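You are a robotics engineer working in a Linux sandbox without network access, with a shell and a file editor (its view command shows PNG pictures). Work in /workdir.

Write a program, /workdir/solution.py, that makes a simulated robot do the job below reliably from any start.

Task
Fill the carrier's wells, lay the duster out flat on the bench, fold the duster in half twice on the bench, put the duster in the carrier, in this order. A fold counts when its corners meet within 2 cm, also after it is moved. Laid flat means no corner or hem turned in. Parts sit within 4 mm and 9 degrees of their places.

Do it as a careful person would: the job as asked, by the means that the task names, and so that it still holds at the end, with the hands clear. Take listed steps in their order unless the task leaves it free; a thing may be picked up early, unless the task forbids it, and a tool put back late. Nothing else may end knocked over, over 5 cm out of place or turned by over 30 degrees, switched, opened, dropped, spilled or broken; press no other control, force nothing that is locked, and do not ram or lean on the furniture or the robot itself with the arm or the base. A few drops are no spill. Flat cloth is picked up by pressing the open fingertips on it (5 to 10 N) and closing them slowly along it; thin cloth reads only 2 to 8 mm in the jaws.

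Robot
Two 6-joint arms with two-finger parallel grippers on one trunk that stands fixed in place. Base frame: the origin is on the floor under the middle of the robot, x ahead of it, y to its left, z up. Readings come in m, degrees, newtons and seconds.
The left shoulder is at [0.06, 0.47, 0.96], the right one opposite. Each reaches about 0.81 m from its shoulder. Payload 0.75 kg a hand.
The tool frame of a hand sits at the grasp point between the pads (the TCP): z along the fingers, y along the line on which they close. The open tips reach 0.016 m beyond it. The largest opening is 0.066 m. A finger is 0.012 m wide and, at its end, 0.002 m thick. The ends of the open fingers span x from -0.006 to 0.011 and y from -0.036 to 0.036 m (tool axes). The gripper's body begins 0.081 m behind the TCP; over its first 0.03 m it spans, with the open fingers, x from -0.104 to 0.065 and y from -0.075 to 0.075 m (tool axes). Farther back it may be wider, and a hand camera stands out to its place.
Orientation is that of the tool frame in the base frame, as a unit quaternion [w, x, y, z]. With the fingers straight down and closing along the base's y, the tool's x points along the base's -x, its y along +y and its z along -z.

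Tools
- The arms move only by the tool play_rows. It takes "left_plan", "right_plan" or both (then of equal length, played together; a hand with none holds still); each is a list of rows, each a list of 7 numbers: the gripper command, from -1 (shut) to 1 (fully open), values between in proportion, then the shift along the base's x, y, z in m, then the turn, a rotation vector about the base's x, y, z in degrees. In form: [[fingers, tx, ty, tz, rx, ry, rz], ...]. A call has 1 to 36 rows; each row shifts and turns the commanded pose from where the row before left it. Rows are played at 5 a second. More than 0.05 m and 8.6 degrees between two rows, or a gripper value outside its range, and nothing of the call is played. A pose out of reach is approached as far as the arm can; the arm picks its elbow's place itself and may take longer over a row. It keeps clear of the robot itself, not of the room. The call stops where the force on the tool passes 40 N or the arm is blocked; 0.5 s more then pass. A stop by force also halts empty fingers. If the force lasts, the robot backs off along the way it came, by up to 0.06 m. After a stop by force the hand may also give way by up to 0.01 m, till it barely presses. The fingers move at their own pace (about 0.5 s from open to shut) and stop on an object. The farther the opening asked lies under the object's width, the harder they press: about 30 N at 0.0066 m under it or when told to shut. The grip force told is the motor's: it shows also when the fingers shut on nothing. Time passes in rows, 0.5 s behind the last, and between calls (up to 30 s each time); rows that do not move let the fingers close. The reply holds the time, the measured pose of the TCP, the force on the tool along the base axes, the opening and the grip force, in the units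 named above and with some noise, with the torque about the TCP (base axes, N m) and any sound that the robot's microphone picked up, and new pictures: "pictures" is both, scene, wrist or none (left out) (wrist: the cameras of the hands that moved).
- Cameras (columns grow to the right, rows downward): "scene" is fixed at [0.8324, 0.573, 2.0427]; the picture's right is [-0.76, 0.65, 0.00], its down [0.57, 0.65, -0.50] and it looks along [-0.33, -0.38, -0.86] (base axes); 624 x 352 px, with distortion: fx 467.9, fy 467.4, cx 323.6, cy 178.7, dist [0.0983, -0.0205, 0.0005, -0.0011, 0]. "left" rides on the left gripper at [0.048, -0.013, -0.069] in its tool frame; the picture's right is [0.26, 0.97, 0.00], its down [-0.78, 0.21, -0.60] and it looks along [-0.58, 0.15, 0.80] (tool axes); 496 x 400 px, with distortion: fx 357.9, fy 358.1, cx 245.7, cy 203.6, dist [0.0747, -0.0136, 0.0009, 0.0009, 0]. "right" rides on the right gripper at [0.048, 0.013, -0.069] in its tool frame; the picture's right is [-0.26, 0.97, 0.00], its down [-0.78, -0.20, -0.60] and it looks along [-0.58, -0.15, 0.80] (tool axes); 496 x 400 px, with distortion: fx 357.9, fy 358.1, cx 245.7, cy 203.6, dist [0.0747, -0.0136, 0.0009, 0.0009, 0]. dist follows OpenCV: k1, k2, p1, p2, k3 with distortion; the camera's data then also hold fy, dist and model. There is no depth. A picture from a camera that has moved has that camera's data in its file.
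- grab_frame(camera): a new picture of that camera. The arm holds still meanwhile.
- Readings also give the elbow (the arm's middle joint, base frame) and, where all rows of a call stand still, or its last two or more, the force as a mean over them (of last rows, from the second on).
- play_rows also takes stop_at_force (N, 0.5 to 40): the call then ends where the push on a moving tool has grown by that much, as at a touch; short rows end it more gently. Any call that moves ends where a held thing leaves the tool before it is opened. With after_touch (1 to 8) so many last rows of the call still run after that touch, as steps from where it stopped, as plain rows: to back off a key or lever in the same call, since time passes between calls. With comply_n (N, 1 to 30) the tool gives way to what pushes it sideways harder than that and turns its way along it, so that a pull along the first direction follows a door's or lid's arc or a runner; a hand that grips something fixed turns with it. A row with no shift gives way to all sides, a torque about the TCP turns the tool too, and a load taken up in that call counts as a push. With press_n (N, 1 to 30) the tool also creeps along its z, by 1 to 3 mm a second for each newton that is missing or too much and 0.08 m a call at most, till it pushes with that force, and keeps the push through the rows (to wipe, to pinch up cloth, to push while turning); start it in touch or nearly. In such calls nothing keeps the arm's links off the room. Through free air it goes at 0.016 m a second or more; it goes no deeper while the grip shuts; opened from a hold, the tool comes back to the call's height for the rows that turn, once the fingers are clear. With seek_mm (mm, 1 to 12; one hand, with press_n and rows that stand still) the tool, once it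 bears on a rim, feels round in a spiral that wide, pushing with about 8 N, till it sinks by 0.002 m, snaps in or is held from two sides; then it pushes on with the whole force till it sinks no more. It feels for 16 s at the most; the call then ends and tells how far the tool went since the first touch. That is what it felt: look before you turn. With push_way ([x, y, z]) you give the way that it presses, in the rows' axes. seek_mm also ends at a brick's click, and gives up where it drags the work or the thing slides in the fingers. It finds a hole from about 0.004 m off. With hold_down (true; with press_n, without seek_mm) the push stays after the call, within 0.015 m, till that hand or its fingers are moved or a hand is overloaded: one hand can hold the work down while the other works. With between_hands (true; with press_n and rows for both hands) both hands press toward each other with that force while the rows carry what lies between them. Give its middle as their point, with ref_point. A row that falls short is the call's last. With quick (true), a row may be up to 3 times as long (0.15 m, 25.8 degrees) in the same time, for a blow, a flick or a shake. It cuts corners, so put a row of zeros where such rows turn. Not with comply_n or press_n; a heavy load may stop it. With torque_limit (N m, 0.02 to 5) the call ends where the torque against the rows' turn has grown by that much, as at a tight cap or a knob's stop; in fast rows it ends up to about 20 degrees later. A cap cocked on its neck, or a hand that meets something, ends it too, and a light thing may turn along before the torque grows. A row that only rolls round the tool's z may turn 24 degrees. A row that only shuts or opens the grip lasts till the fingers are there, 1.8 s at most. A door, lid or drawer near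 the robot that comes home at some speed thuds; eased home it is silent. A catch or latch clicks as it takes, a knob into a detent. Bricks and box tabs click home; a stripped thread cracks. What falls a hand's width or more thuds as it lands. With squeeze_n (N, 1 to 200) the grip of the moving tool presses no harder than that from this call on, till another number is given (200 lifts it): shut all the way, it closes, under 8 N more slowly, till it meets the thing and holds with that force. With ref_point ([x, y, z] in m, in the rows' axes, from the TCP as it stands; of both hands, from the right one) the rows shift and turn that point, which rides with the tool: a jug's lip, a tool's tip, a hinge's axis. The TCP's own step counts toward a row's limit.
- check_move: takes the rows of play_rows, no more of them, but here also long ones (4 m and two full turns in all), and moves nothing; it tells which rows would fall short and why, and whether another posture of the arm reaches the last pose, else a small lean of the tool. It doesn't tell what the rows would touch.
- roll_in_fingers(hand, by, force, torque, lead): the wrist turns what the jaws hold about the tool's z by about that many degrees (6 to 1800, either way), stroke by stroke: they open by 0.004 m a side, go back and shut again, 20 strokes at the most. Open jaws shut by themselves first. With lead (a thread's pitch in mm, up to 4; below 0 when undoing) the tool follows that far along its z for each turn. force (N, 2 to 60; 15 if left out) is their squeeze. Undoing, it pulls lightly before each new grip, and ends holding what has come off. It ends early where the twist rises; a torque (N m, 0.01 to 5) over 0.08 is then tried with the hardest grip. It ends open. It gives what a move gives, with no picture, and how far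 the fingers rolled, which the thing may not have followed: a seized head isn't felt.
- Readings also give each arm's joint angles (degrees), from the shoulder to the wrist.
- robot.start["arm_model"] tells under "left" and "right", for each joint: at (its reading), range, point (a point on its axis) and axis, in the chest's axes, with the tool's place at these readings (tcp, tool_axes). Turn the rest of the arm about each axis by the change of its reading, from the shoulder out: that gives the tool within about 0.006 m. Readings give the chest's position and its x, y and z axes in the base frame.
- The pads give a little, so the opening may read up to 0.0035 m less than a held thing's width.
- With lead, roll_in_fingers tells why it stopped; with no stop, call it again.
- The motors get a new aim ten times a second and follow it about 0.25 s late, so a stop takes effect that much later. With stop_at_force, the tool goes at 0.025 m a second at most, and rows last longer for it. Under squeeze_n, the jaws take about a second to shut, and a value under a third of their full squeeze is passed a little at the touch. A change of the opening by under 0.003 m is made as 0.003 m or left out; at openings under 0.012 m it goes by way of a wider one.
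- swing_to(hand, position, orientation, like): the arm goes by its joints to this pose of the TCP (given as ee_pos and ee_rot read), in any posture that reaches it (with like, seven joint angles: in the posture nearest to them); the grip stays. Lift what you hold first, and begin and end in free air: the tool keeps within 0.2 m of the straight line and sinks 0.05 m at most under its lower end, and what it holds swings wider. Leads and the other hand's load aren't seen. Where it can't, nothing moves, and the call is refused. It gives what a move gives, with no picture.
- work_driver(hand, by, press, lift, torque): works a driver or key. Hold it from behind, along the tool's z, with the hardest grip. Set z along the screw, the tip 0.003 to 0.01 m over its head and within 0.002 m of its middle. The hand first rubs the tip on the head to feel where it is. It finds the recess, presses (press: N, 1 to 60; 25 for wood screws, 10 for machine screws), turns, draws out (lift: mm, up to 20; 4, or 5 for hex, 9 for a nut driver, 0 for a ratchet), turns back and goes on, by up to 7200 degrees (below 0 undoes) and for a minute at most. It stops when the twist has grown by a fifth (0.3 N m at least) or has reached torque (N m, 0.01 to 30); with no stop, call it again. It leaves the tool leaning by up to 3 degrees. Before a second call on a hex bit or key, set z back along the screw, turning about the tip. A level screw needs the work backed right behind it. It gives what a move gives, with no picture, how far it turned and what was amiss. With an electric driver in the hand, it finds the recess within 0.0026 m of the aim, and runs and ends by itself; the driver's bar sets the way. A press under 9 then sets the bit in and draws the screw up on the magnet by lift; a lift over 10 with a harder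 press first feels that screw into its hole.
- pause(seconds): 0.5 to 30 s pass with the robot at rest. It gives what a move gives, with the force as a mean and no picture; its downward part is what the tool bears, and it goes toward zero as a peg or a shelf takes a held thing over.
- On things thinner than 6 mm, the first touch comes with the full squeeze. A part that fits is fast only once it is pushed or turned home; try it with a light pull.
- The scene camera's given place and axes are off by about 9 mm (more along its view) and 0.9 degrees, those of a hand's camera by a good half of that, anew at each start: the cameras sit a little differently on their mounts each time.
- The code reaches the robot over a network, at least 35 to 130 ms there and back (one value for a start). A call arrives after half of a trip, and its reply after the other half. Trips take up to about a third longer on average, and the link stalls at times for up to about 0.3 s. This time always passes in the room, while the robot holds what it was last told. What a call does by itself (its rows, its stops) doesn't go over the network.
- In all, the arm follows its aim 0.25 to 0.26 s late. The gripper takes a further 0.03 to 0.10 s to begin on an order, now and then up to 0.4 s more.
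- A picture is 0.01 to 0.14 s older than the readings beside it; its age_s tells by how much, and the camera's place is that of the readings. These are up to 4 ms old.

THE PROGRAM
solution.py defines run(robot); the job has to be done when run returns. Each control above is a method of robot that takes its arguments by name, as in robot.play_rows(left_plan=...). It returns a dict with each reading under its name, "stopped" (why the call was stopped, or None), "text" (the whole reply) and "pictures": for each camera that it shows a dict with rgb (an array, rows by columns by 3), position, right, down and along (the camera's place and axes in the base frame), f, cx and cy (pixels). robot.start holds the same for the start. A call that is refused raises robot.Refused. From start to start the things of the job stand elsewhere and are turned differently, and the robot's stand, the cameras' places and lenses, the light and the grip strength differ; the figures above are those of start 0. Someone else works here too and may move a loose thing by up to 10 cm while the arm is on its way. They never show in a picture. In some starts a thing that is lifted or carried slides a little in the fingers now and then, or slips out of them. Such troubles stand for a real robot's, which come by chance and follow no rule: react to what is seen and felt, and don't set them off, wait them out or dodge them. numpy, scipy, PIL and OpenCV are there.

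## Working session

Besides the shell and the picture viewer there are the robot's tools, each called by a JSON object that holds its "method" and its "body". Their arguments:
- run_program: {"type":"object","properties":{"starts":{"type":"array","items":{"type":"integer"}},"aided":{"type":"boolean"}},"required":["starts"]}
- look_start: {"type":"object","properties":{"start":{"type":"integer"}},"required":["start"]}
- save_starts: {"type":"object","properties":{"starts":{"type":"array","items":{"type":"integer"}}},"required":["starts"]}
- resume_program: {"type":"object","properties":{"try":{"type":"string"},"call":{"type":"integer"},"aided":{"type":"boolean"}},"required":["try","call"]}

Start 0 reads:
time: 0.0
left_ee_pos: [0.3293, 0.1263, 1.0313]
left_ee_rot: [-0.006, 0.002, 1.0, 0.008]
left_ft_force: [-0.2, -0.2, 0.8]
left_wrist_torque: [0.0, 0.0, -0.01]
left_gripper_width: 0.066
left_grasp_force: 0.0
left_joint angles: [51.9, 16.1, 0.0, 74.0, 0.0, 91.0, 51.7]
left_elbow: [0.1469, 0.3601, 1.232]
right_ee_pos: [0.3299, -0.7111, 0.9969]
right_ee_rot: [-0.01, -0.01, 1.0, 0.01]
right_ft_force: [1.1, 0.4, 0.8]
right_wrist_torque: [-0.07, -0.02, 0.0]
right_gripper_width: 0.066
right_grasp_force: 0.0
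right_joint angles: [-41.8, 2.7, 0.0, 98.9, 0.0, 80.0, -42.9]
right_elbow: [0.1149, -0.5191, 1.257]
chest position: [-0.0001, -0.0, 0.9599]
chest axes: [[1.0, 0.0, 0.0], [0.0, 1.0, 0.0], [0.0, 0.0, 1.0]]
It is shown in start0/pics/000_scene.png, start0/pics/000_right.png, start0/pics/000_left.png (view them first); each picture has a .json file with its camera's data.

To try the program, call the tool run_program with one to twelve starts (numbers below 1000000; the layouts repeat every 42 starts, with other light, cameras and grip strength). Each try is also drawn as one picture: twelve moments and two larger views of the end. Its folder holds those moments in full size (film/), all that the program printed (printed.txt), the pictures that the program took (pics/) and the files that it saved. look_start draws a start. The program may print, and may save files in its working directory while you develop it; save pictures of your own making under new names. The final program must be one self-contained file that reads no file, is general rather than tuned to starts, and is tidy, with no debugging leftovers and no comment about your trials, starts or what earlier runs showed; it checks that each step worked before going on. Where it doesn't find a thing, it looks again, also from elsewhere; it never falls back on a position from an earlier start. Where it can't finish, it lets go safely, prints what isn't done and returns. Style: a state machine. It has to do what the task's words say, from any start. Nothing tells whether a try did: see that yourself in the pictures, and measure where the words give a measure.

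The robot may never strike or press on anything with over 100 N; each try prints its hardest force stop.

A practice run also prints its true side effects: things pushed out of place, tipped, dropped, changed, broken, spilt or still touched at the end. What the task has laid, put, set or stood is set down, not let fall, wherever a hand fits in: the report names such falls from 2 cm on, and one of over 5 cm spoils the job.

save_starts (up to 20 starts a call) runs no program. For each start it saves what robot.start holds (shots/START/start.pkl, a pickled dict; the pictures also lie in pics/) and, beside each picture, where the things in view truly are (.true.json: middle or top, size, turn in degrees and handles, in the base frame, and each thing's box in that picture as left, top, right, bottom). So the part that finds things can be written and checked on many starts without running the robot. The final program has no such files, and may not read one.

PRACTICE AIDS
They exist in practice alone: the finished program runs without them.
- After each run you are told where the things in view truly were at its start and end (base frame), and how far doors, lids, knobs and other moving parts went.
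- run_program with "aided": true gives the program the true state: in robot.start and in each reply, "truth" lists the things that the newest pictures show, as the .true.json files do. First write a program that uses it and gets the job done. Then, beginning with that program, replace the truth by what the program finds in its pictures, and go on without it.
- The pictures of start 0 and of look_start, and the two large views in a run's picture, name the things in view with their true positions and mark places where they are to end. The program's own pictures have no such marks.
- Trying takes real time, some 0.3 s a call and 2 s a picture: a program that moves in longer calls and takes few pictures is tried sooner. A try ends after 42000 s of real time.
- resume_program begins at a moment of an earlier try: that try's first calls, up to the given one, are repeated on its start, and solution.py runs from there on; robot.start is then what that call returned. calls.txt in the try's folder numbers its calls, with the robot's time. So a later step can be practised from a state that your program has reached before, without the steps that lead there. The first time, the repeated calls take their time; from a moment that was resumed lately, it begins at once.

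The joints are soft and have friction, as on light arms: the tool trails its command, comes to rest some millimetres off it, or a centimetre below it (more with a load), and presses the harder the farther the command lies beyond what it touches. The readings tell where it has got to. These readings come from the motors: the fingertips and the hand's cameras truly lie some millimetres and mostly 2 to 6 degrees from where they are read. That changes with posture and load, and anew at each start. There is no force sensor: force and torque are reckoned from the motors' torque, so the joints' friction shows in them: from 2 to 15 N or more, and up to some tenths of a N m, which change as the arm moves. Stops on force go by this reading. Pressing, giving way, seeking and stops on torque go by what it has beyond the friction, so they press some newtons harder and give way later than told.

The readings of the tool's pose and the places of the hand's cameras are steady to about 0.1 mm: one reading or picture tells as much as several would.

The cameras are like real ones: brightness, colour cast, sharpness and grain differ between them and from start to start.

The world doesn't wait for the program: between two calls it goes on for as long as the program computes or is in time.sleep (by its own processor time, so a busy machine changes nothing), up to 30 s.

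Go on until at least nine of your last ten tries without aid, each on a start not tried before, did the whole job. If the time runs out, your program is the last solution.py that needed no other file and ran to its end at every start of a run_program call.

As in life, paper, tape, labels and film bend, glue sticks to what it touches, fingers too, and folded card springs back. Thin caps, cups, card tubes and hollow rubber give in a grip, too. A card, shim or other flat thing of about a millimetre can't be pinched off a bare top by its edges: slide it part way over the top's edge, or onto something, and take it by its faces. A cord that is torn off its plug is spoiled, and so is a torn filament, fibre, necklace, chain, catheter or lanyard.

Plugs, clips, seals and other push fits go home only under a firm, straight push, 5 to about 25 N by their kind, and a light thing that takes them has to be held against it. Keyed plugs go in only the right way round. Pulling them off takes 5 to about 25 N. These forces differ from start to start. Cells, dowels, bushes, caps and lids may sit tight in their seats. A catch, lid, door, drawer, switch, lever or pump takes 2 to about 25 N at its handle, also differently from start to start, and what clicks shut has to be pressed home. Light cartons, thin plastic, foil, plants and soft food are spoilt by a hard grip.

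```bash
cd /workdir; ls -laR . | head -50; for f in start0/pics/*.json; do echo $f; cat $f; echo; done; nproc; free -g; python3 -c "import cv2, scipy, numpy; print(cv2.__version__, scipy.__version__, numpy.__version__)"
```

```text
.:
total 16
drwxr-xr-x  4 agent agent 4096 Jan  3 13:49 .
drwxr-xr-x 22 root  root  4096 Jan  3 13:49 ..
drwxr-xr-x  2 agent agent 4096 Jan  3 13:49 pics
drwxr-xr-x  3 agent agent 4096 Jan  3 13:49 start0

./pics:
total 8
drwxr-xr-x 2 agent agent 4096 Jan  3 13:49 .
drwxr-xr-x 4 agent agent 4096 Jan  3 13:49 ..

./start0:
total 12
drwxr-xr-x 3 agent agent 4096 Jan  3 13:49 .
drwxr-xr-x 4 agent agent 4096 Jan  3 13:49 ..
drwxr-xr-x 2 agent agent 4096 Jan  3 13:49 pics

./start0/pics:
total 724
drwxr-xr-x 2 agent agent   4096 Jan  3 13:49 .
drwxr-xr-x 3 agent agent   4096 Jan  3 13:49 ..
-rw-r--r-- 1 agent agent    275 Jan  1  1970 000_left.json
-rw-r--r-- 1 agent agent 239944 Jan  1  1970 000_left.png
-rw-r--r-- 1 agent agent    276 Jan  1  1970 000_right.json
-rw-r--r-- 1 agent agent 206961 Jan  1  1970 000_right.png
-rw-r--r-- 1 agent agent    276 Jan  1  1970 000_scene.json
-rw-r--r-- 1 agent agent 268482 Jan  1  1970 000_scene.png
start0/pics/000_left.json
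{"position": [0.2817, 0.1131, 1.1014], "right": [-0.2526, 0.9674, 0.0179], "down": [0.7826, 0.1934, 0.5916], "along": [0.5688, 0.1635, -0.806], "f": 357.9, "cx": 245.7, "cy": 203.6, "fy": 358.1, "dist": [0.0747, -0.0136, 0.0009, 0.0009, 0], "model": "radial", "age_s": 0.028}
start0/pics/000_right.json
{"position": [0.2834, -0.7009, 1.069], "right": [0.2375, 0.9713, 0.0143], "down": [0.7905, -0.2019, 0.5782], "along": [0.5645, -0.126, -0.8157], "f": 357.9, "cx": 245.7, "cy": 203.6, "fy": 358.1, "dist": [0.0747, -0.0136, 0.0009, 0.0009, 0], "model": "radial", "age_s": 0.031}
start0/pics/000_scene.json
{"position": [0.8324, 0.573, 2.0427], "right": [-0.7558, 0.6548, 0.0], "down": [0.5662, 0.6535, -0.5024], "along": [-0.3289, -0.3797, -0.8647], "f": 467.9, "cx": 323.6, "cy": 178.7, "fy": 467.4, "dist": [0.0983, -0.0205, 0.0005, -0.0011, 0], "model": "radial", "age_s": 0.083}
2
               total        used        free      shared  buff/cache   available
Mem:               3           0           3           0           0           3
Swap:              0           0           0
4.12.0 1.16.1 2.3.5
```

View /workdir/start0/pics/000_scene.png

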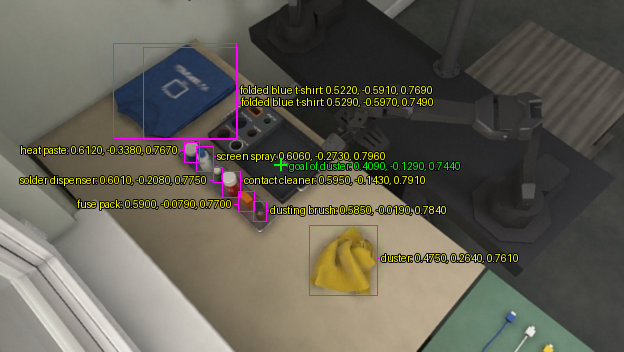

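View /workdir/start0/pics/000_right.png

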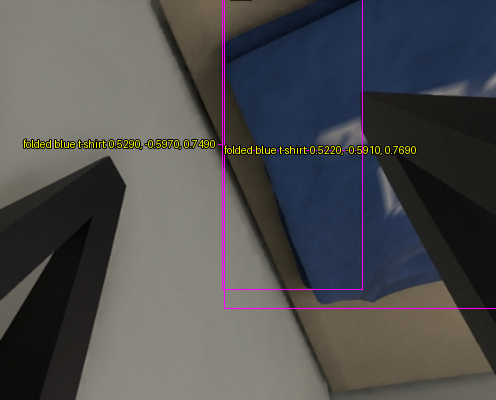

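View /workdir/start0/pics/000_left.png

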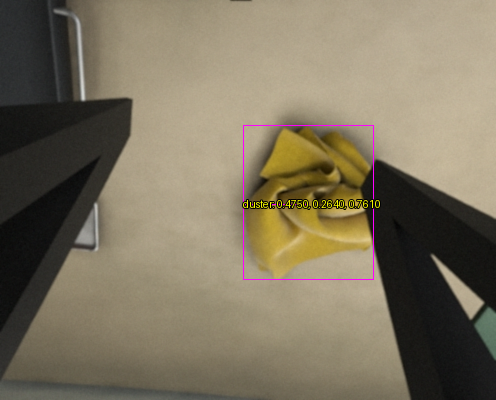

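{"method": "save_starts", "body": {"starts": [0,1,2,3,4,5,6,7,8,9,10,11,12,13,14,15,16,17,18,19]}}

```text
shots/0: start.pkl, pics/000_scene.true.json, pics/000_right.true.json, pics/000_left.true.json
shots/1: start.pkl, pics/000_scene.true.json, pics/000_right.true.json, pics/000_left.true.json
shots/2: start.pkl, pics/000_scene.true.json, pics/000_right.true.json, pics/000_left.true.json
shots/3: start.pkl, pics/000_scene.true.json, pics/000_right.true.json, pics/000_left.true.json
shots/4: start.pkl, pics/000_scene.true.json, pics/000_right.true.json, pics/000_left.true.json
shots/5: start.pkl, pics/000_scene.true.json, pics/000_right.true.json, pics/000_left.true.json
shots/6: start.pkl, pics/000_scene.true.json, pics/000_right.true.json, pics/000_left.true.json
shots/7: start.pkl, pics/000_scene.true.json, pics/000_right.true.json, pics/000_left.true.json
shots/8: start.pkl, pics/000_scene.true.json, pics/000_right.true.json, pics/000_left.true.json
shots/9: start.pkl, pics/000_scene.true.json, pics/000_right.true.json, pics/000_left.true.json
shots/10: start.pkl, pics/000_scene.true.json, pics/000_right.true.json, pics/000_left.true.json
shots/11: start.pkl, pics/000_scene.true.json, pics/000_right.true.json, pics/000_left.true.json
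shots/12: start.pkl, pics/000_scene.true.json, pics/000_right.true.json, pics/000_left.true.json
shots/13: start.pkl, pics/000_scene.true.json, pics/000_right.true.json, pics/000_left.true.json
shots/14: start.pkl, pics/000_scene.true.json, pics/000_right.true.json, pics/000_left.true.json
shots/15: start.pkl, pics/000_scene.true.json, pics/000_right.true.json, pics/000_left.true.json
shots/16: start.pkl, pics/000_scene.true.json, pics/000_right.true.json, pics/000_left.true.json
shots/17: start.pkl, pics/000_scene.true.json, pics/000_right.true.json, pics/000_left.true.json
shots/18: start.pkl, pics/000_scene.true.json, pics/000_right.true.json, pics/000_left.true.json
shots/19: start.pkl, pics/000_scene.true.json, pics/000_right.true.json, pics/000_left.true.json
```

{"method": "look_start", "body": {"start": 1}}

```text
time: 0.0
left_ee_pos: [0.3486, 0.0483, 1.0092]
left_ee_rot: [-0.005, 0.003, 1.0, 0.008]
left_ft_force: [0.0, 1.0, -0.2]
left_wrist_torque: [-0.03, -0.02, 0.01]
left_gripper_width: 0.066
left_grasp_force: 0.2
left_joint angles: [55.6, 33.9, 0.0, 49.9, 0.0, 97.4, 55.3]
left_elbow: [0.1819, 0.2911, 1.176]
right_ee_pos: [0.4683, -0.367, 0.9951]
right_ee_rot: [-0.008, -0.001, 1.0, -0.001]
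right_ft_force: [0.5, -0.1, 0.4]
right_wrist_torque: [0.01, 0.02, 0.01]
right_gripper_width: 0.066
right_grasp_force: 0.0
right_joint angles: [14.1, 13.4, 0.0, 84.9, 0.1, 82.6, 13.9]
right_elbow: [0.184, -0.4389, 1.2378]
chest position: [0.0, 0.0001, 0.9597]
chest axes: [[1.0, 0.0, 0.0], [0.0, 1.0, 0.0], [0.0, 0.0, 1.0]]
pictures: runs/002_start1/pics/000_scene.png, runs/002_start1/pics/000_right.png, runs/002_start1/pics/000_left.png
```

{"method": "save_starts", "body": {"starts": [20,21,22,23,24,25,26,27,28,29,30,31,32,33,34,35,36,37,38,39]}}

```text
shots/20: start.pkl, pics/000_scene.true.json, pics/000_right.true.json, pics/000_left.true.json
shots/21: start.pkl, pics/000_scene.true.json, pics/000_right.true.json, pics/000_left.true.json
shots/22: start.pkl, pics/000_scene.true.json, pics/000_right.true.json, pics/000_left.true.json
shots/23: start.pkl, pics/000_scene.true.json, pics/000_right.true.json, pics/000_left.true.json
shots/24: start.pkl, pics/000_scene.true.json, pics/000_right.true.json, pics/000_left.true.json
shots/25: start.pkl, pics/000_scene.true.json, pics/000_right.true.json, pics/000_left.true.json
shots/26: start.pkl, pics/000_scene.true.json, pics/000_right.true.json, pics/000_left.true.json
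shots/27: start.pkl, pics/000_scene.true.json, pics/000_right.true.json, pics/000_left.true.json
shots/28: start.pkl, pics/000_scene.true.json, pics/000_right.true.json, pics/000_left.true.json
shots/29: start.pkl, pics/000_scene.true.json, pics/000_right.true.json, pics/000_left.true.json
shots/30: start.pkl, pics/000_scene.true.json, pics/000_right.true.json, pics/000_left.true.json
shots/31: start.pkl, pics/000_scene.true.json, pics/000_right.true.json, pics/000_left.true.json
shots/32: start.pkl, pics/000_scene.true.json, pics/000_right.true.json, pics/000_left.true.json
shots/33: start.pkl, pics/000_scene.true.json, pics/000_right.true.json, pics/000_left.true.json
shots/34: start.pkl, pics/000_scene.true.json, pics/000_right.true.json, pics/000_left.true.json
shots/35: start.pkl, pics/000_scene.true.json, pics/000_right.true.json, pics/000_left.true.json
shots/36: start.pkl, pics/000_scene.true.json, pics/000_right.true.json, pics/000_left.true.json
shots/37: start.pkl, pics/000_scene.true.json, pics/000_right.true.json, pics/000_left.true.json
shots/38: start.pkl, pics/000_scene.true.json, pics/000_right.true.json, pics/000_left.true.json
shots/39: start.pkl, pics/000_scene.true.json, pics/000_right.true.json, pics/000_left.true.json
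```

```bash
cd /workdir; cat shots/0/pics/000_scene.true.json; echo; cat shots/0/pics/000_left.true.json; echo; python3 -c "
import pickle
d=pickle.load(open('shots/0/start.pkl','rb'))
for k,v in d.items():
    if k=='pictures':
        for c,p in v.items(): print(c,{a:(b if a!='rgb' else b.shape) for a,b in p.items()})
    else: print(k,v)
"; ls shots/0/pics
```

```text
{"time_s": 0.0, "things": [{"name": "screen spray", "centre": [0.606, -0.273, 0.796], "size": [0.035, 0.035, 0.105], "yaw": -85.0, "tilt": 0, "foot_top_z": [0.744, 0.849], "box": [196, 146, 213, 171]}, {"name": "contact cleaner", "centre": [0.595, -0.143, 0.791], "size": [0.041, 0.041, 0.095], "yaw": -85.0, "tilt": 0, "foot_top_z": [0.744, 0.839], "box": [222, 171, 240, 197]}, {"name": "dusting brush", "centre": [0.585, -0.019, 0.784], "size": [0.029, 0.029, 0.08], "yaw": -85.0, "tilt": 0, "foot_top_z": [0.744, 0.824], "box": [253, 201, 266, 221]}, {"name": "heat paste", "centre": [0.612, -0.338, 0.767], "size": [0.048, 0.048, 0.046], "yaw": -85.0, "tilt": 0, "foot_top_z": [0.744, 0.79], "box": [184, 142, 199, 162]}, {"name": "solder dispenser", "centre": [0.601, -0.208, 0.775], "size": [0.023, 0.023, 0.062], "yaw": -85.0, "tilt": 0, "foot_top_z": [0.744, 0.806], "box": [213, 167, 222, 182]}, {"name": "fuse pack", "centre": [0.59, -0.079, 0.77], "size": [0.042, 0.022, 0.052], "yaw": -85.0, "tilt": 0, "foot_top_z": [0.744, 0.796], "box": [238, 191, 254, 211]}, {"name": "duster", "centre": [0.475, 0.264, 0.761], "corners": [[0.609, 0.233, 0.741], [0.502, 0.373, 0.742], [0.395, 0.253, 0.744], [0.4, 0.195, 0.761]], "top_z": 0.809, "own_corners": [[0.448, 0.268, 0.741], [0.4, 0.195, 0.761], [0.602, 0.248, 0.741], [0.502, 0.373, 0.742]], "lies_open": 0.24, "box": [309, 225, 377, 295]}, {"name": "bench", "top":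 [0.594, -0.098, 0.74], "size": [1.31, 0.675], "yaw": -85.0}, {"name": "carrier", "top": [0.409, -0.129, 0.744], "size": [0.22, 0.216], "yaw": -85.0}, {"name": "folded blue t-shirt", "centre": [0.522, -0.591, 0.769], "size": [0.286, 0.372, 0.02], "yaw": -84.0, "tilt": 0, "foot_top_z": [0.76, 0.779], "box": [113, 43, 236, 138]}, {"name": "folded blue t-shirt", "centre": [0.529, -0.597, 0.749], "size": [0.286, 0.372, 0.02], "yaw": -87.0, "tilt": 0, "foot_top_z": [0.736, 0.762], "box": [143, 47, 237, 139]}]}
{"time_s": 0.0, "things": [{"name": "screen spray", "centre": [0.606, -0.273, 0.796], "size": [0.035, 0.035, 0.105], "yaw": -85.0, "tilt": 0, "foot_top_z": [0.744, 0.849]}, {"name": "contact cleaner", "centre": [0.595, -0.143, 0.791], "size": [0.041, 0.041, 0.095], "yaw": -85.0, "tilt": 0, "foot_top_z": [0.744, 0.839]}, {"name": "dusting brush", "centre": [0.585, -0.019, 0.784], "size": [0.029, 0.029, 0.08], "yaw": -85.0, "tilt": 0, "foot_top_z": [0.744, 0.824]}, {"name": "heat paste", "centre": [0.612, -0.338, 0.767], "size": [0.048, 0.048, 0.046], "yaw": -85.0, "tilt": 0, "foot_top_z": [0.744, 0.79]}, {"name": "solder dispenser", "centre": [0.601, -0.208, 0.775], "size": [0.023, 0.023, 0.062], "yaw": -85.0, "tilt": 0, "foot_top_z": [0.744, 0.806]}, {"name": "fuse pack", "centre": [0.59, -0.079, 0.77], "size": [0.042, 0.022, 0.052], "yaw": -85.0, "tilt": 0, "foot_top_z": [0.744, 0.796]}, {"name": "duster", "centre": [0.475, 0.264, 0.761], "corners": [[0.609, 0.233, 0.741], [0.502, 0.373, 0.742], [0.395, 0.253, 0.744], [0.4, 0.195, 0.761]], "top_z": 0.809, "own_corners": [[0.448, 0.268, 0.741], [0.4, 0.195, 0.761], [0.602, 0.248, 0.741], [0.502, 0.373, 0.742]], "lies_open": 0.24, "box": [243, 125, 373, 279]}, {"name": "bench", "top": [0.594, -0.098, 0.74], "size": [1.31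, 0.675], "yaw": -85.0}, {"name": "carrier", "top": [0.409, -0.129, 0.744], "size": [0.22, 0.216], "yaw": -85.0}, {"name": "folded blue t-shirt", "centre": [0.522, -0.591, 0.769], "size": [0.286, 0.372, 0.02], "yaw": -84.0, "tilt": 0, "foot_top_z": [0.76, 0.779]}, {"name": "folded blue t-shirt", "centre": [0.529, -0.597, 0.749], "size": [0.286, 0.372, 0.02], "yaw": -87.0, "tilt": 0, "foot_top_z": [0.736, 0.762]}]}
stopped None
text time: 0.0
left_ee_pos: [0.3293, 0.1263, 1.0313]
left_ee_rot: [-0.006, 0.002, 1.0, 0.008]
left_ft_force: [-0.2, -0.2, 0.8]
left_wrist_torque: [0.0, 0.0, -0.01]
left_gripper_width: 0.066
left_grasp_force: 0.0
left_joint angles: [51.9, 16.1, 0.0, 74.0, 0.0, 91.0, 51.7]
left_elbow: [0.1469, 0.3601, 1.232]
right_ee_pos: [0.3299, -0.7111, 0.9969]
right_ee_rot: [-0.01, -0.01, 1.0, 0.01]
right_ft_force: [1.1, 0.4, 0.8]
right_wrist_torque: [-0.07, -0.02, 0.0]
right_gripper_width: 0.066
right_grasp_force: 0.0
right_joint angles: [-41.8, 2.7, 0.0, 98.9, 0.0, 80.0, -42.9]
right_elbow: [0.1149, -0.5191, 1.257]
chest position: [-0.0001, -0.0, 0.9599]
chest axes: [[1.0, 0.0, 0.0], [0.0, 1.0, 0.0], [0.0, 0.0, 1.0]]
time 0.0
left_ee_pos [0.3293, 0.1263, 1.0313]
left_ee_rot [-0.006, 0.002, 1.0, 0.008]
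left_ft_force [-0.2, -0.2, 0.8]
left_wrist_torque [0.0, 0.0, -0.01]
left_gripper_width 0.066
left_grasp_force 0.0
left_joint angles [51.9, 16.1, 0.0, 74.0, 0.0, 91.0, 51.7]
left_elbow [0.1469, 0.3601, 1.232]
right_ee_pos [0.3299, -0.7111, 0.9969]
right_ee_rot [-0.01, -0.01, 1.0, 0.01]
right_ft_force [1.1, 0.4, 0.8]
right_wrist_torque [-0.07, -0.02, 0.0]
right_gripper_width 0.066
right_grasp_force 0.0
right_joint angles [-41.8, 2.7, 0.0, 98.9, 0.0, 80.0, -42.9]
right_elbow [0.1149, -0.5191, 1.257]
chest position [-0.0001, -0.0, 0.9599]
chest axes [[1.0, 0.0, 0.0], [0.0, 1.0, 0.0], [0.0, 0.0, 1.0]]
scene {'position': array([0.8324, 0.573 , 2.0427]), 'right': array([-0.7558,  0.6548,  0.    ]), 'down': array([ 0.5662,  0.6535, -0.5024]), 'along': array([-0.3289, -0.3797, -0.8647]), 'f': 467.9, 'cx': 323.6, 'cy': 178.7, 'fy': 467.4, 'dist': array([ 0.0983, -0.0205,  0.0005, -0.0011,  0.    ]), 'model': 'radial', 'age_s': 0.083, 'rgb': (352, 624, 3)}
right {'position': array([ 0.2834, -0.7009,  1.069 ]), 'right': array([0.2375, 0.9713, 0.0143]), 'down': array([ 0.7905, -0.2019,  0.5782]), 'along': array([ 0.5645, -0.126 , -0.8157]), 'f': 357.9, 'cx': 245.7, 'cy': 203.6, 'fy': 358.1, 'dist': array([ 0.0747, -0.0136,  0.0009,  0.0009,  0.    ]), 'model': 'radial', 'age_s': 0.031, 'rgb': (400, 496, 3)}
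left {'position': array([0.2817, 0.1131, 1.1014]), 'right': array([-0.2526,  0.9674,  0.0179]), 'down': array([0.7826, 0.1934, 0.5916]), 'along': array([ 0.5688,  0.1635, -0.806 ]), 'f': 357.9, 'cx': 245.7, 'cy': 203.6, 'fy': 358.1, 'dist': array([ 0.0747, -0.0136,  0.0009,  0.0009,  0.    ]), 'model': 'radial', 'age_s': 0.028, 'rgb': (400, 496, 3)}
arm_model {'left': {'at': [51.92, 16.09, 0.0, 74.04, 0.02, 90.97, 51.68], 'range': [[-175.0, 175.0], [-104.0, 70.0], [0.0, 0.0], [2.0, 178.0], [-175.0, 175.0], [-105.0, 126.0], [-175.0, 175.0]], 'point': [[0.06, 0.47, -0.048], [0.06, 0.47, 0.0], [0.06, 0.47, 0.0], [0.1466, 0.3595, 0.2717], [0.2699, 0.2021, 0.2713], [0.3316, 0.1233, 0.2711], [0.3304, 0.1249, 0.1663]], 'axis': [[0.0, 0.0, -1.0], [0.7871, 0.6168, 0.0], [0.0, 0.0, 0.0], [0.7871, 0.6168, 0.0], [-0.6168, 0.7871, 0.0023], [0.7871, 0.6168, -0.0003], [0.0121, -0.0149, 0.9998]], 'slides': [False, False, False, False, False, False, False], 'tcp': [0.3293, 0.1263, 0.0713], 'tool_axes': [[-0.9999, 0.0033, 0.0114], [0.0035, 0.9999, 0.0149], [-0.0113, 0.0149, -0.9998]]}, 'right': {'at': [-41.79, 2.65, 0.0, 98.93, 0.01, 79.99, -42.95], 'range': [[-175.0, 175.0], [-104.0, 70.0], [0.0, 0.0], [2.0, 178.0], [-175.0, 175.0], [-105.0, 126.0], [-175.0, 175.0]], 'point': [[0.06, -0.47, -0.0481], [0.06, -0.47, 0.0], [0.06, -0.47, 0.0], [0.1147, -0.5189, 0.2969], [0.2608, -0.6495, 0.2567], [0.3338, -0.7148, 0.2367], [0.3317, -0.7129, 0.132]], 'axis': [[0.0, 0.0, 1.0], [0.6664, 0.7456, 0.0], [0.0, 0.0, 0.0], [0.6664, 0.7456, 0.0], [0.7304, -0.6529, -0.2008], [0.6664, 0.7456, 0.0001], [-0.0204, 0.0184, -0.9996]], 'slides': [False, False, False, False, False, False, False], 'tcp': [0.3298, -0.7111, 0.037], 'tool_axes': [[-0.9996, -0.0195, 0.0193], [-0.0192, 0.9996, 0.0188], [-0.0196, 0.0184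, -0.9996]]}}
000_left.json
000_left.png
000_left.true.json
000_right.json
000_right.png
000_right.true.json
000_scene.json
000_scene.png
000_scene.true.json
```

View /workdir/runs/002_start1/pics/000_scene.png

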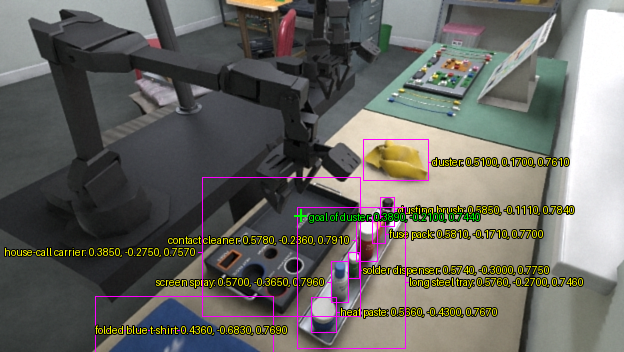

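View /workdir/runs/002_start1/pics/000_right.png

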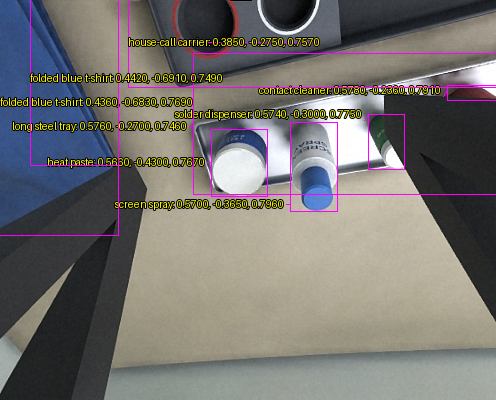

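{"method": "save_starts", "body": {"starts": [40,41,42,43,44,84]}}

```text
shots/40: start.pkl, pics/000_scene.true.json, pics/000_right.true.json, pics/000_left.true.json
shots/41: start.pkl, pics/000_scene.true.json, pics/000_right.true.json, pics/000_left.true.json
shots/42: start.pkl, pics/000_scene.true.json, pics/000_right.true.json, pics/000_left.true.json
shots/43: start.pkl, pics/000_scene.true.json, pics/000_right.true.json, pics/000_left.true.json
shots/44: start.pkl, pics/000_scene.true.json, pics/000_right.true.json, pics/000_left.true.json
shots/84: start.pkl, pics/000_scene.true.json, pics/000_right.true.json, pics/000_left.true.json
```

```bash
cd /workdir; mkdir -p dev; cat > dev/mont.py <<'E'
import pickle, cv2, numpy as np, sys
def load(s): return pickle.load(open(f'/workdir/shots/{s}/start.pkl','rb'))
def mont(ims, cols):
    h=max(i.shape[0] for i in ims); w=max(i.shape[1] for i in ims)
    rows=(len(ims)+cols-1)//cols
    M=np.zeros((rows*h,cols*w,3),np.uint8)
    for k,i in enumerate(ims):
        M[k//cols*h:k//cols*h+i.shape[0],k%cols*w:k%cols*w+i.shape[1]]=i
    return M
if __name__=='__main__':
    for g in range(4):
        ims=[]
        for s in range(g*12,min(g*12+12,45)):
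            im=load(s)['pictures']['scene']['rgb'][:,:,::-1].copy()
            cv2.putText(im,str(s),(5,25),0,0.9,(0,0,255),2)
            ims.append(im)
        cv2.imwrite(f'/workdir/dev/m{g}.png',mont(ims,3))
E
python3 dev/mont.py
```

```text
(no output)
```

View /workdir/dev/m0.png

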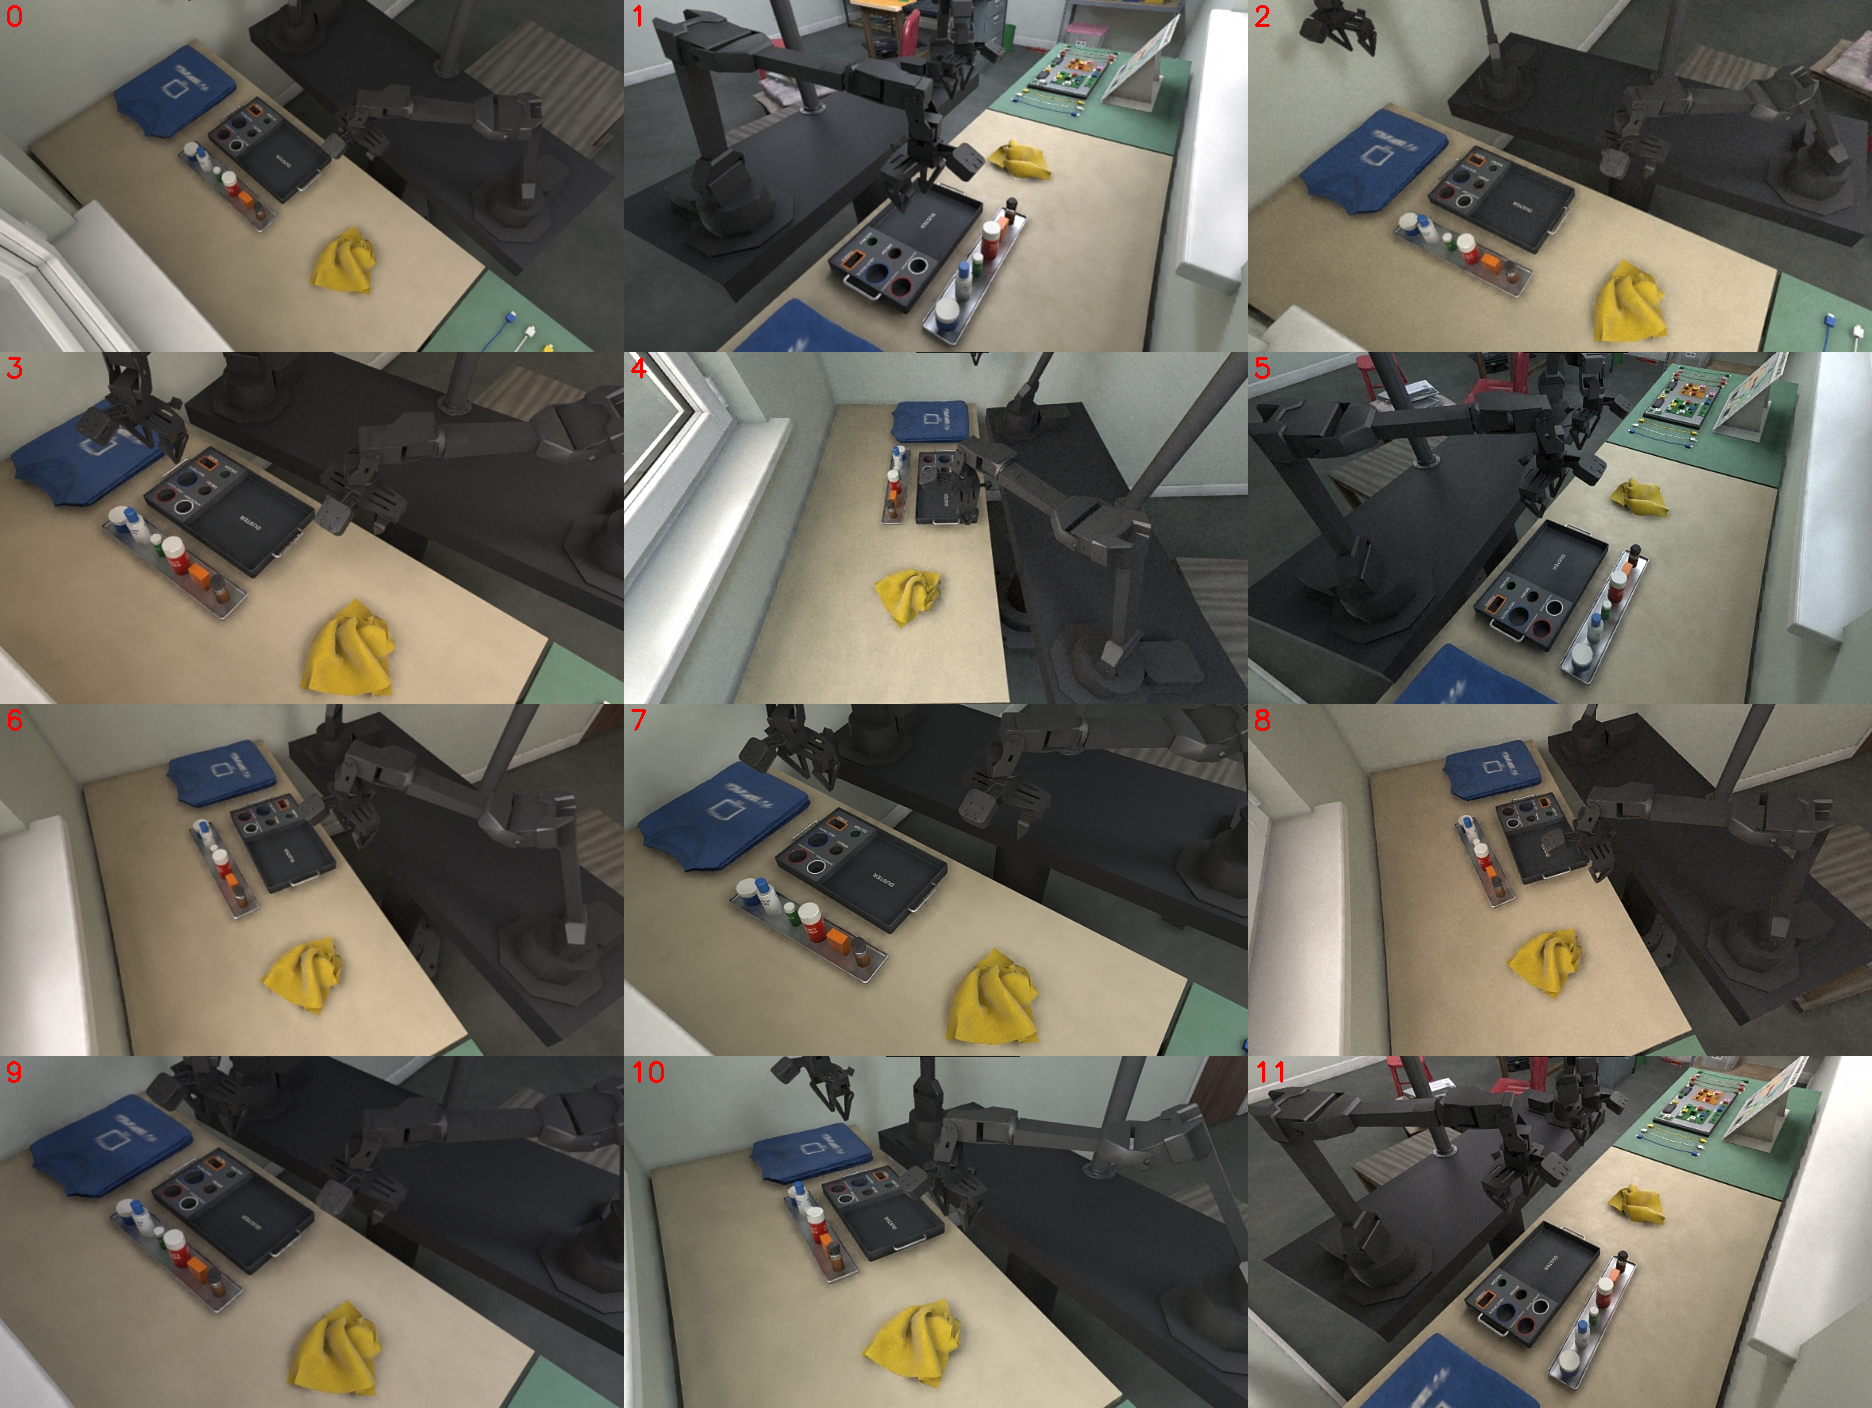

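```bash
cd /workdir; cat > dev/tab.py <<'E'
import json, numpy as np, glob, pickle
def truth(s):
    T={}
    for c in ('scene','left','right'):
        for t in json.load(open(f'/workdir/shots/{s}/pics/000_{c}.true.json'))['things']:
            T.setdefault(t['name'],t)
    return T
if __name__=='__main__':
  for s in list(range(45))+[84]:
    T=truth(s)
    b=T['bench']; a=np.radians(b['yaw']+90); R=np.array([[np.cos(a),np.sin(a)],[-np.sin(a),np.cos(a)]])
    f=lambda p:np.round(R@(np.array(p[:2])-b['top'][:2]),3)
    d=T['duster']
    print(s,'bench',b['top'],b['yaw'],'car',f(T['carrier']['top']),T['carrier']['yaw']-b['yaw'],'spray',f(T['screen spray']['centre']),'brush',f(T['dusting brush']['centre']),T['fuse pack']['yaw']-b['yaw'],'dus',f(d['centre']),d['lies_open'],d['top_z'])
  names=set()
  for s in range(45): names|=set(truth(s))
  print(names)
  for s in (1,2,3,4):
    print(s, truth(s)['duster'])
  print(truth(1))
E
python3 dev/tab.py
```

```text
0 bench [0.594, -0.098, 0.74] -85.0 car [-0.187 -0.015] 0.0 spray [-0.003 -0.175] brush [-0.002  0.079] 0.0 dus [-0.087  0.371] 0.24 0.809
1 bench [0.577, -0.206, 0.74] -93.0 car [-0.188 -0.014] 0.0 spray [ 0.001 -0.159] brush [0.003 0.095] 0.0 dus [-0.087  0.372] 0.24 0.809Traceback (most recent call last):
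  File "/workdir/dev/tab.py", line 11, in <module>
    b=T['bench']; a=np.radians(b['yaw']+90); R=np.array([[np.cos(a),np.sin(a)],[-np.sin(a),np.cos(a)]])
      ~^^^^^^^^^
KeyError: 'bench'
```

```bash
cd /workdir; cat > dev/tab.py <<'E'
import json, numpy as np, glob, pickle
def truth(s):
    T={}
    for c in ('scene','left','right'):
        for t in json.load(open(f'/workdir/shots/{s}/pics/000_{c}.true.json'))['things']:
            T.setdefault(t['name'],t)
    return T
if __name__=='__main__':
  for s in list(range(45))+[84]:
    T=truth(s)
    b=T['carrier']; a=np.radians(b['yaw']+90); R=np.array([[np.cos(a),np.sin(a)],[-np.sin(a),np.cos(a)]])
    f=lambda p:np.round(R@(np.array(p[:2])-b['top'][:2]),3)
    d=T['duster']
    print(s,'car',b['top'],b['yaw'],'bench',f(T['bench']['top']) if 'bench' in T else None,'paste',f(T['heat paste']['centre']),'brush',f(T['dusting brush']['centre']),T['fuse pack']['yaw']-b['yaw'],'dus',f(d['centre']),d['lies_open'],d['top_z'])
  names=set()
  for s in range(45): names|=set(truth(s))
  print(names)
  for s in (1,2,3,4):
    print(s, truth(s)['duster'])
  for k,v in truth(1).items(): print(v)
E
python3 dev/tab.py
```

```text
0 car [0.409, -0.129, 0.744] -85.0 bench [0.187 0.015] paste [ 0.184 -0.226] brush [0.185 0.094] 0.0 dus [0.1   0.386] 0.24 0.809
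1 car [0.389, -0.21, 0.744] -93.0 bench [0.188 0.014] paste [ 0.188 -0.21 ] brush [0.191 0.109] 0.0 dus [0.101 0.386] 0.24 0.809
2 car [0.392, -0.229, 0.744] -95.0 bench None paste [ 0.201 -0.221] brush [0.194 0.098] 1.0 dus [0.098 0.386] 0.24 0.809
3 car [0.347, -0.264, 0.744] -95.0 bench [0.187 0.015] paste [ 0.185 -0.225] brush [0.184 0.095] 0.0 dus [0.098 0.386] 0.24 0.809
4 car [0.382, -0.161, 0.744] -93.0 bench [0.187 0.016] paste [ 0.193 -0.244] brush [0.195 0.076] 0.0 dus [0.098 0.387] 0.24 0.809
5 car [0.362, -0.169, 0.744] -97.0 bench [0.187 0.016] paste [ 0.191 -0.22 ] brush [0.194 0.099] -1.0 dus [0.098 0.387] 0.24 0.809
6 car [0.398, -0.181, 0.744] -94.0 bench None paste [ 0.215 -0.207] brush [0.194 0.113] 4.0 dus [0.097 0.387] 0.24 0.809
7 car [0.397, -0.207, 0.744] -93.0 bench None paste [ 0.21 -0.21] brush [0.197 0.109] 3.0 dus [0.101 0.386] 0.24 0.809
8 car [0.387, -0.119, 0.744] -93.0 bench None paste [ 0.226 -0.196] brush [0.19  0.121] 6.0 dus [0.1   0.386] 0.24 0.809
9 car [0.353, -0.231, 0.744] -94.0 bench [0.187 0.014] paste [ 0.183 -0.226] brush [0.185 0.094] 0.0 dus [0.1   0.386] 0.24 0.809
10 car [0.346, -0.259, 0.744] -96.0 bench None paste [ 0.186 -0.224] brush [0.184 0.096] 0.0 dus [0.096 0.386] 0.24 0.809
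11 car [0.379, -0.198, 0.744] -94.0 bench [0.187 0.016] paste [ 0.218 -0.223] brush [0.19  0.095] 5.0 dus [0.098 0.387] 0.24 0.809
12 car [0.354, -0.156, 0.744] -94.0 bench [0.187 0.015] paste [ 0.203 -0.224] brush [0.197 0.096] 1.0 dus [0.098 0.387] 0.24 0.809
13 car [0.395, -0.292, 0.744] -88.0 bench [0.188 0.013] paste [ 0.203 -0.209] brush [0.194 0.111] 1.0 dus [0.101 0.386] 0.24 0.809
14 car [0.395, -0.208, 0.744] -84.0 bench None paste [ 0.188 -0.207] brush [0.196 0.113] -1.0 dus [0.097 0.387] 0.24 0.809
15 car [0.347, -0.189, 0.744] -95.0 bench [0.188 0.013] paste [ 0.2   -0.213] brush [0.189 0.107] 2.0 dus [0.101 0.385] 0.24 0.809
16 car [0.366, -0.186, 0.744] -94.0 bench [0.188 0.013] paste [ 0.189 -0.208] brush [0.196 0.112] -1.0 dus [0.102 0.385] 0.24 0.809
17 car [0.425, -0.27, 0.744] -85.0 bench [0.187 0.014] paste [ 0.208 -0.243] brush [0.188 0.076] 3.0 dus [0.1   0.386] 0.24 0.809
18 car [0.38, -0.199, 0.744] -89.0 bench None paste [ 0.212 -0.208] brush [0.194 0.112] 3.0 dus [0.102 0.385] 0.24 0.809
19 car [0.386, -0.218, 0.744] -96.0 bench [0.187 0.017] paste [ 0.197 -0.229] brush [0.187 0.091] 2.0 dus [0.096 0.387] 0.24 0.809
20 car [0.4, -0.148, 0.744] -84.0 bench None paste [ 0.187 -0.211] brush [0.188 0.109] 0.0 dus [0.1   0.386] 0.24 0.809
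21 car [0.38, -0.115, 0.744] -93.0 bench None paste [ 0.187 -0.242] brush [0.198 0.078] -2.0 dus [0.101 0.386] 0.24 0.809
22 car [0.404, -0.266, 0.744] -89.0 bench None paste [ 0.199 -0.22 ] brush [0.19 0.1 ] 2.0 dus [0.099 0.386] 0.24 0.809
23 car [0.391, -0.15, 0.744] -93.0 bench None paste [ 0.186 -0.229] brush [0.196 0.09 ] -2.0 dus [0.101 0.385] 0.24 0.809
24 car [0.409, -0.187, 0.744] -88.0 bench [0.188 0.015] paste [ 0.199 -0.233] brush [0.195 0.086] 1.0 dus [0.099 0.386] 0.24 0.809
25 car [0.383, -0.23, 0.744] -87.0 bench [0.187 0.016] paste [ 0.206 -0.209] brush [0.192 0.111] 3.0 dus [0.095 0.387] 0.24 0.809
26 car [0.42, -0.266, 0.744] -88.0 bench [0.188 0.016] paste [ 0.2   -0.222] brush [0.189 0.097] 2.0 dus [0.098 0.387] 0.24 0.809
27 car [0.395, -0.203, 0.744] -91.0 bench None paste [ 0.214 -0.238] brush [0.195 0.081] 4.0 dus [0.102 0.385] 0.24 0.809
28 car [0.405, -0.204, 0.744] -90.0 bench [0.188 0.016] paste [ 0.191 -0.196] brush [0.197 0.124] -1.0 dus [0.097 0.386] 0.24 0.809
29 car [0.403, -0.198, 0.744] -88.0 bench None paste [ 0.202 -0.241] brush [0.198 0.078] 1.0 dus [0.1   0.386] 0.24 0.809
30 car [0.414, -0.193, 0.744] -87.0 bench [0.188 0.015] paste [ 0.205 -0.24 ] brush [0.187 0.079] 3.0 dus [0.098 0.386] 0.24 0.809
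31 car [0.371, -0.159, 0.744] -91.0 bench None paste [ 0.187 -0.198] brush [0.186 0.122] 0.0 dus [0.1   0.386] 0.24 0.809
32 car [0.399, -0.129, 0.744] -94.0 bench None paste [ 0.207 -0.2  ] brush [0.191 0.12 ] 3.0 dus [0.097 0.386] 0.24 0.809
33 car [0.409, -0.261, 0.744] -87.0 bench [0.188 0.013] paste [ 0.209 -0.213] brush [0.19  0.106] 3.0 dus [0.101 0.385] 0.24 0.809
34 car [0.427, -0.288, 0.744] -88.0 bench None paste [ 0.193 -0.216] brush [0.196 0.104] -1.0 dus [0.102 0.386] 0.24 0.809
35 car [0.381, -0.211, 0.744] -96.0 bench [0.187 0.016] paste [ 0.188 -0.179] brush [0.19  0.141] 0.0 dus [0.097 0.386] 0.24 0.809
36 car [0.385, -0.217, 0.744] -87.0 bench [0.187 0.016] paste [ 0.187 -0.224] brush [0.184 0.095] 0.0 dus [0.096 0.386] 0.24 0.809
37 car [0.421, -0.279, 0.744] -87.0 bench None paste [ 0.193 -0.232] brush [0.2   0.088] -1.0 dus [0.098 0.386] 0.24 0.809
38 car [0.382, -0.254, 0.744] -96.0 bench [0.187 0.017] paste [ 0.205 -0.24 ] brush [0.196 0.08 ] 2.0 dus [0.096 0.387] 0.24 0.809
39 car [0.367, -0.167, 0.744] -93.0 bench [0.187 0.016] paste [ 0.187 -0.201] brush [0.191 0.119] -1.0 dus [0.097 0.387] 0.24 0.809
40 car [0.404, -0.243, 0.744] -86.0 bench None paste [ 0.192 -0.21 ] brush [0.19  0.111] 0.0 dus [0.098 0.386] 0.24 0.809
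41 car [0.427, -0.267, 0.744] -87.0 bench [0.187 0.016] paste [ 0.187 -0.219] brush [0.193 0.101] -1.0 dus [0.097 0.386] 0.24 0.809
42 car [0.409, -0.129, 0.744] -85.0 bench None paste [ 0.184 -0.226] brush [0.185 0.094] 0.0 dus [0.1   0.386] 0.24 0.809
43 car [0.389, -0.21, 0.744] -93.0 bench [0.188 0.014] paste [ 0.188 -0.21 ] brush [0.191 0.109] 0.0 dus [0.101 0.386] 0.24 0.809
44 car [0.392, -0.229, 0.744] -95.0 bench [0.187 0.015] paste [ 0.201 -0.221] brush [0.194 0.098] 1.0 dus [0.098 0.386] 0.24 0.809
84 car [0.409, -0.129, 0.744] -85.0 bench None paste [ 0.184 -0.226] brush [0.185 0.094] 0.0 dus [0.1   0.386] 0.24 0.809
{'contact cleaner', 'solder dispenser', 'long steel tray', 'heat paste', 'house-call carrier', 'bench', 'screen spray', 'fuse pack', 'dusting brush', 'folded blue t-shirt', 'duster', 'carrier'}
1 {'name': 'duster', 'centre': [0.51, 0.17, 0.761], 'corners': [[0.638, 0.12, 0.741], [0.552, 0.273, 0.742], [0.429, 0.17, 0.744], [0.426, 0.112, 0.761]], 'top_z': 0.809, 'own_corners': [[0.484, 0.178, 0.741], [0.426, 0.112, 0.761], [0.634, 0.136, 0.741], [0.552, 0.273, 0.742]], 'lies_open': 0.24, 'box': [363, 139, 428, 180]}
2 {'name': 'duster', 'centre': [0.523, 0.147, 0.761], 'corners': [[0.65, 0.094, 0.741], [0.568, 0.249, 0.742], [0.442, 0.15, 0.744], [0.438, 0.092, 0.761]], 'top_z': 0.809, 'own_corners': [[0.498, 0.156, 0.741], [0.438, 0.092, 0.761], [0.646, 0.11, 0.741], [0.568, 0.249, 0.742]], 'lies_open': 0.24, 'box': [345, 259, 421, 343]}
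3 {'name': 'duster', 'centre': [0.478, 0.112, 0.761], 'corners': [[0.605, 0.06, 0.741], [0.523, 0.215, 0.742], [0.397, 0.115, 0.744], [0.393, 0.057, 0.761]], 'top_z': 0.809, 'own_corners': [[0.453, 0.121, 0.741], [0.393, 0.057, 0.761], [0.601, 0.076, 0.741], [0.523, 0.215, 0.742]], 'lies_open': 0.24, 'box': [300, 246, 396, 344]}
4 {'name': 'duster', 'centre': [0.5, 0.22, 0.761], 'corners': [[0.629, 0.171, 0.741], [0.542, 0.324, 0.742], [0.419, 0.219, 0.744], [0.417, 0.161, 0.761]], 'top_z': 0.809, 'own_corners': [[0.475, 0.227, 0.741], [0.417, 0.161, 0.761], [0.624, 0.187, 0.741], [0.542, 0.324, 0.742]], 'lies_open': 0.24, 'box': [250, 217, 317, 277]}
{'name': 'screen spray', 'centre': [0.57, -0.365, 0.796], 'size': [0.035, 0.035, 0.105], 'yaw': -93.0, 'tilt': 0, 'foot_top_z': [0.744, 0.849], 'box': [331, 261, 348, 302]}
{'name': 'contact cleaner', 'centre': [0.578, -0.236, 0.791], 'size': [0.041, 0.041, 0.095], 'yaw': -93.0, 'tilt': 0, 'foot_top_z': [0.744, 0.839], 'box': [356, 221, 377, 261]}
{'name': 'dusting brush', 'centre': [0.585, -0.111, 0.784], 'size': [0.029, 0.029, 0.08], 'yaw': -93.0, 'tilt': 0, 'foot_top_z': [0.744, 0.824], 'box': [380, 197, 394, 226]}
{'name': 'heat paste', 'centre': [0.566, -0.43, 0.767], 'size': [0.048, 0.048, 0.046], 'yaw': -93.0, 'tilt': 0, 'foot_top_z': [0.744, 0.79], 'box': [311, 297, 336, 332]}
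{'name': 'solder dispenser', 'centre': [0.574, -0.3, 0.775], 'size': [0.023, 0.023, 0.062], 'yaw': -93.0, 'tilt': 0, 'foot_top_z': [0.744, 0.806], 'box': [348, 252, 359, 278]}
{'name': 'fuse pack', 'centre': [0.581, -0.171, 0.77], 'size': [0.042, 0.022, 0.052], 'yaw': -93.0, 'tilt': 0, 'foot_top_z': [0.744, 0.796], 'box': [372, 216, 385, 243]}
{'name': 'duster', 'centre': [0.51, 0.17, 0.761], 'corners': [[0.638, 0.12, 0.741], [0.552, 0.273, 0.742], [0.429, 0.17, 0.744], [0.426, 0.112, 0.761]], 'top_z': 0.809, 'own_corners': [[0.484, 0.178, 0.741], [0.426, 0.112, 0.761], [0.634, 0.136, 0.741], [0.552, 0.273, 0.742]], 'lies_open': 0.24, 'box': [363, 139, 428, 180]}
{'name': 'bench', 'top': [0.577, -0.206, 0.74], 'size': [1.31, 0.675], 'yaw': -93.0}
{'name': 'carrier', 'top': [0.389, -0.21, 0.744], 'size': [0.22, 0.216], 'yaw': -93.0}
{'name': 'house-call carrier', 'centre': [0.385, -0.275, 0.757], 'size': [0.402, 0.224, 0.034], 'yaw': -93.0, 'tilt': 0, 'foot_top_z': [0.74, 0.774], 'box': [202, 177, 360, 316]}
{'name': 'long steel tray', 'centre': [0.576, -0.27, 0.746], 'size': [0.4, 0.08, 0.012], 'yaw': -93.0, 'tilt': 0, 'foot_top_z': [0.74, 0.752], 'box': [297, 207, 405, 348]}
{'name': 'folded blue t-shirt', 'centre': [0.436, -0.683, 0.769], 'size': [0.286, 0.372, 0.02], 'yaw': -92.0, 'tilt': 0, 'foot_top_z': [0.76, 0.779], 'box': [95, 296, 273, 365]}
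```

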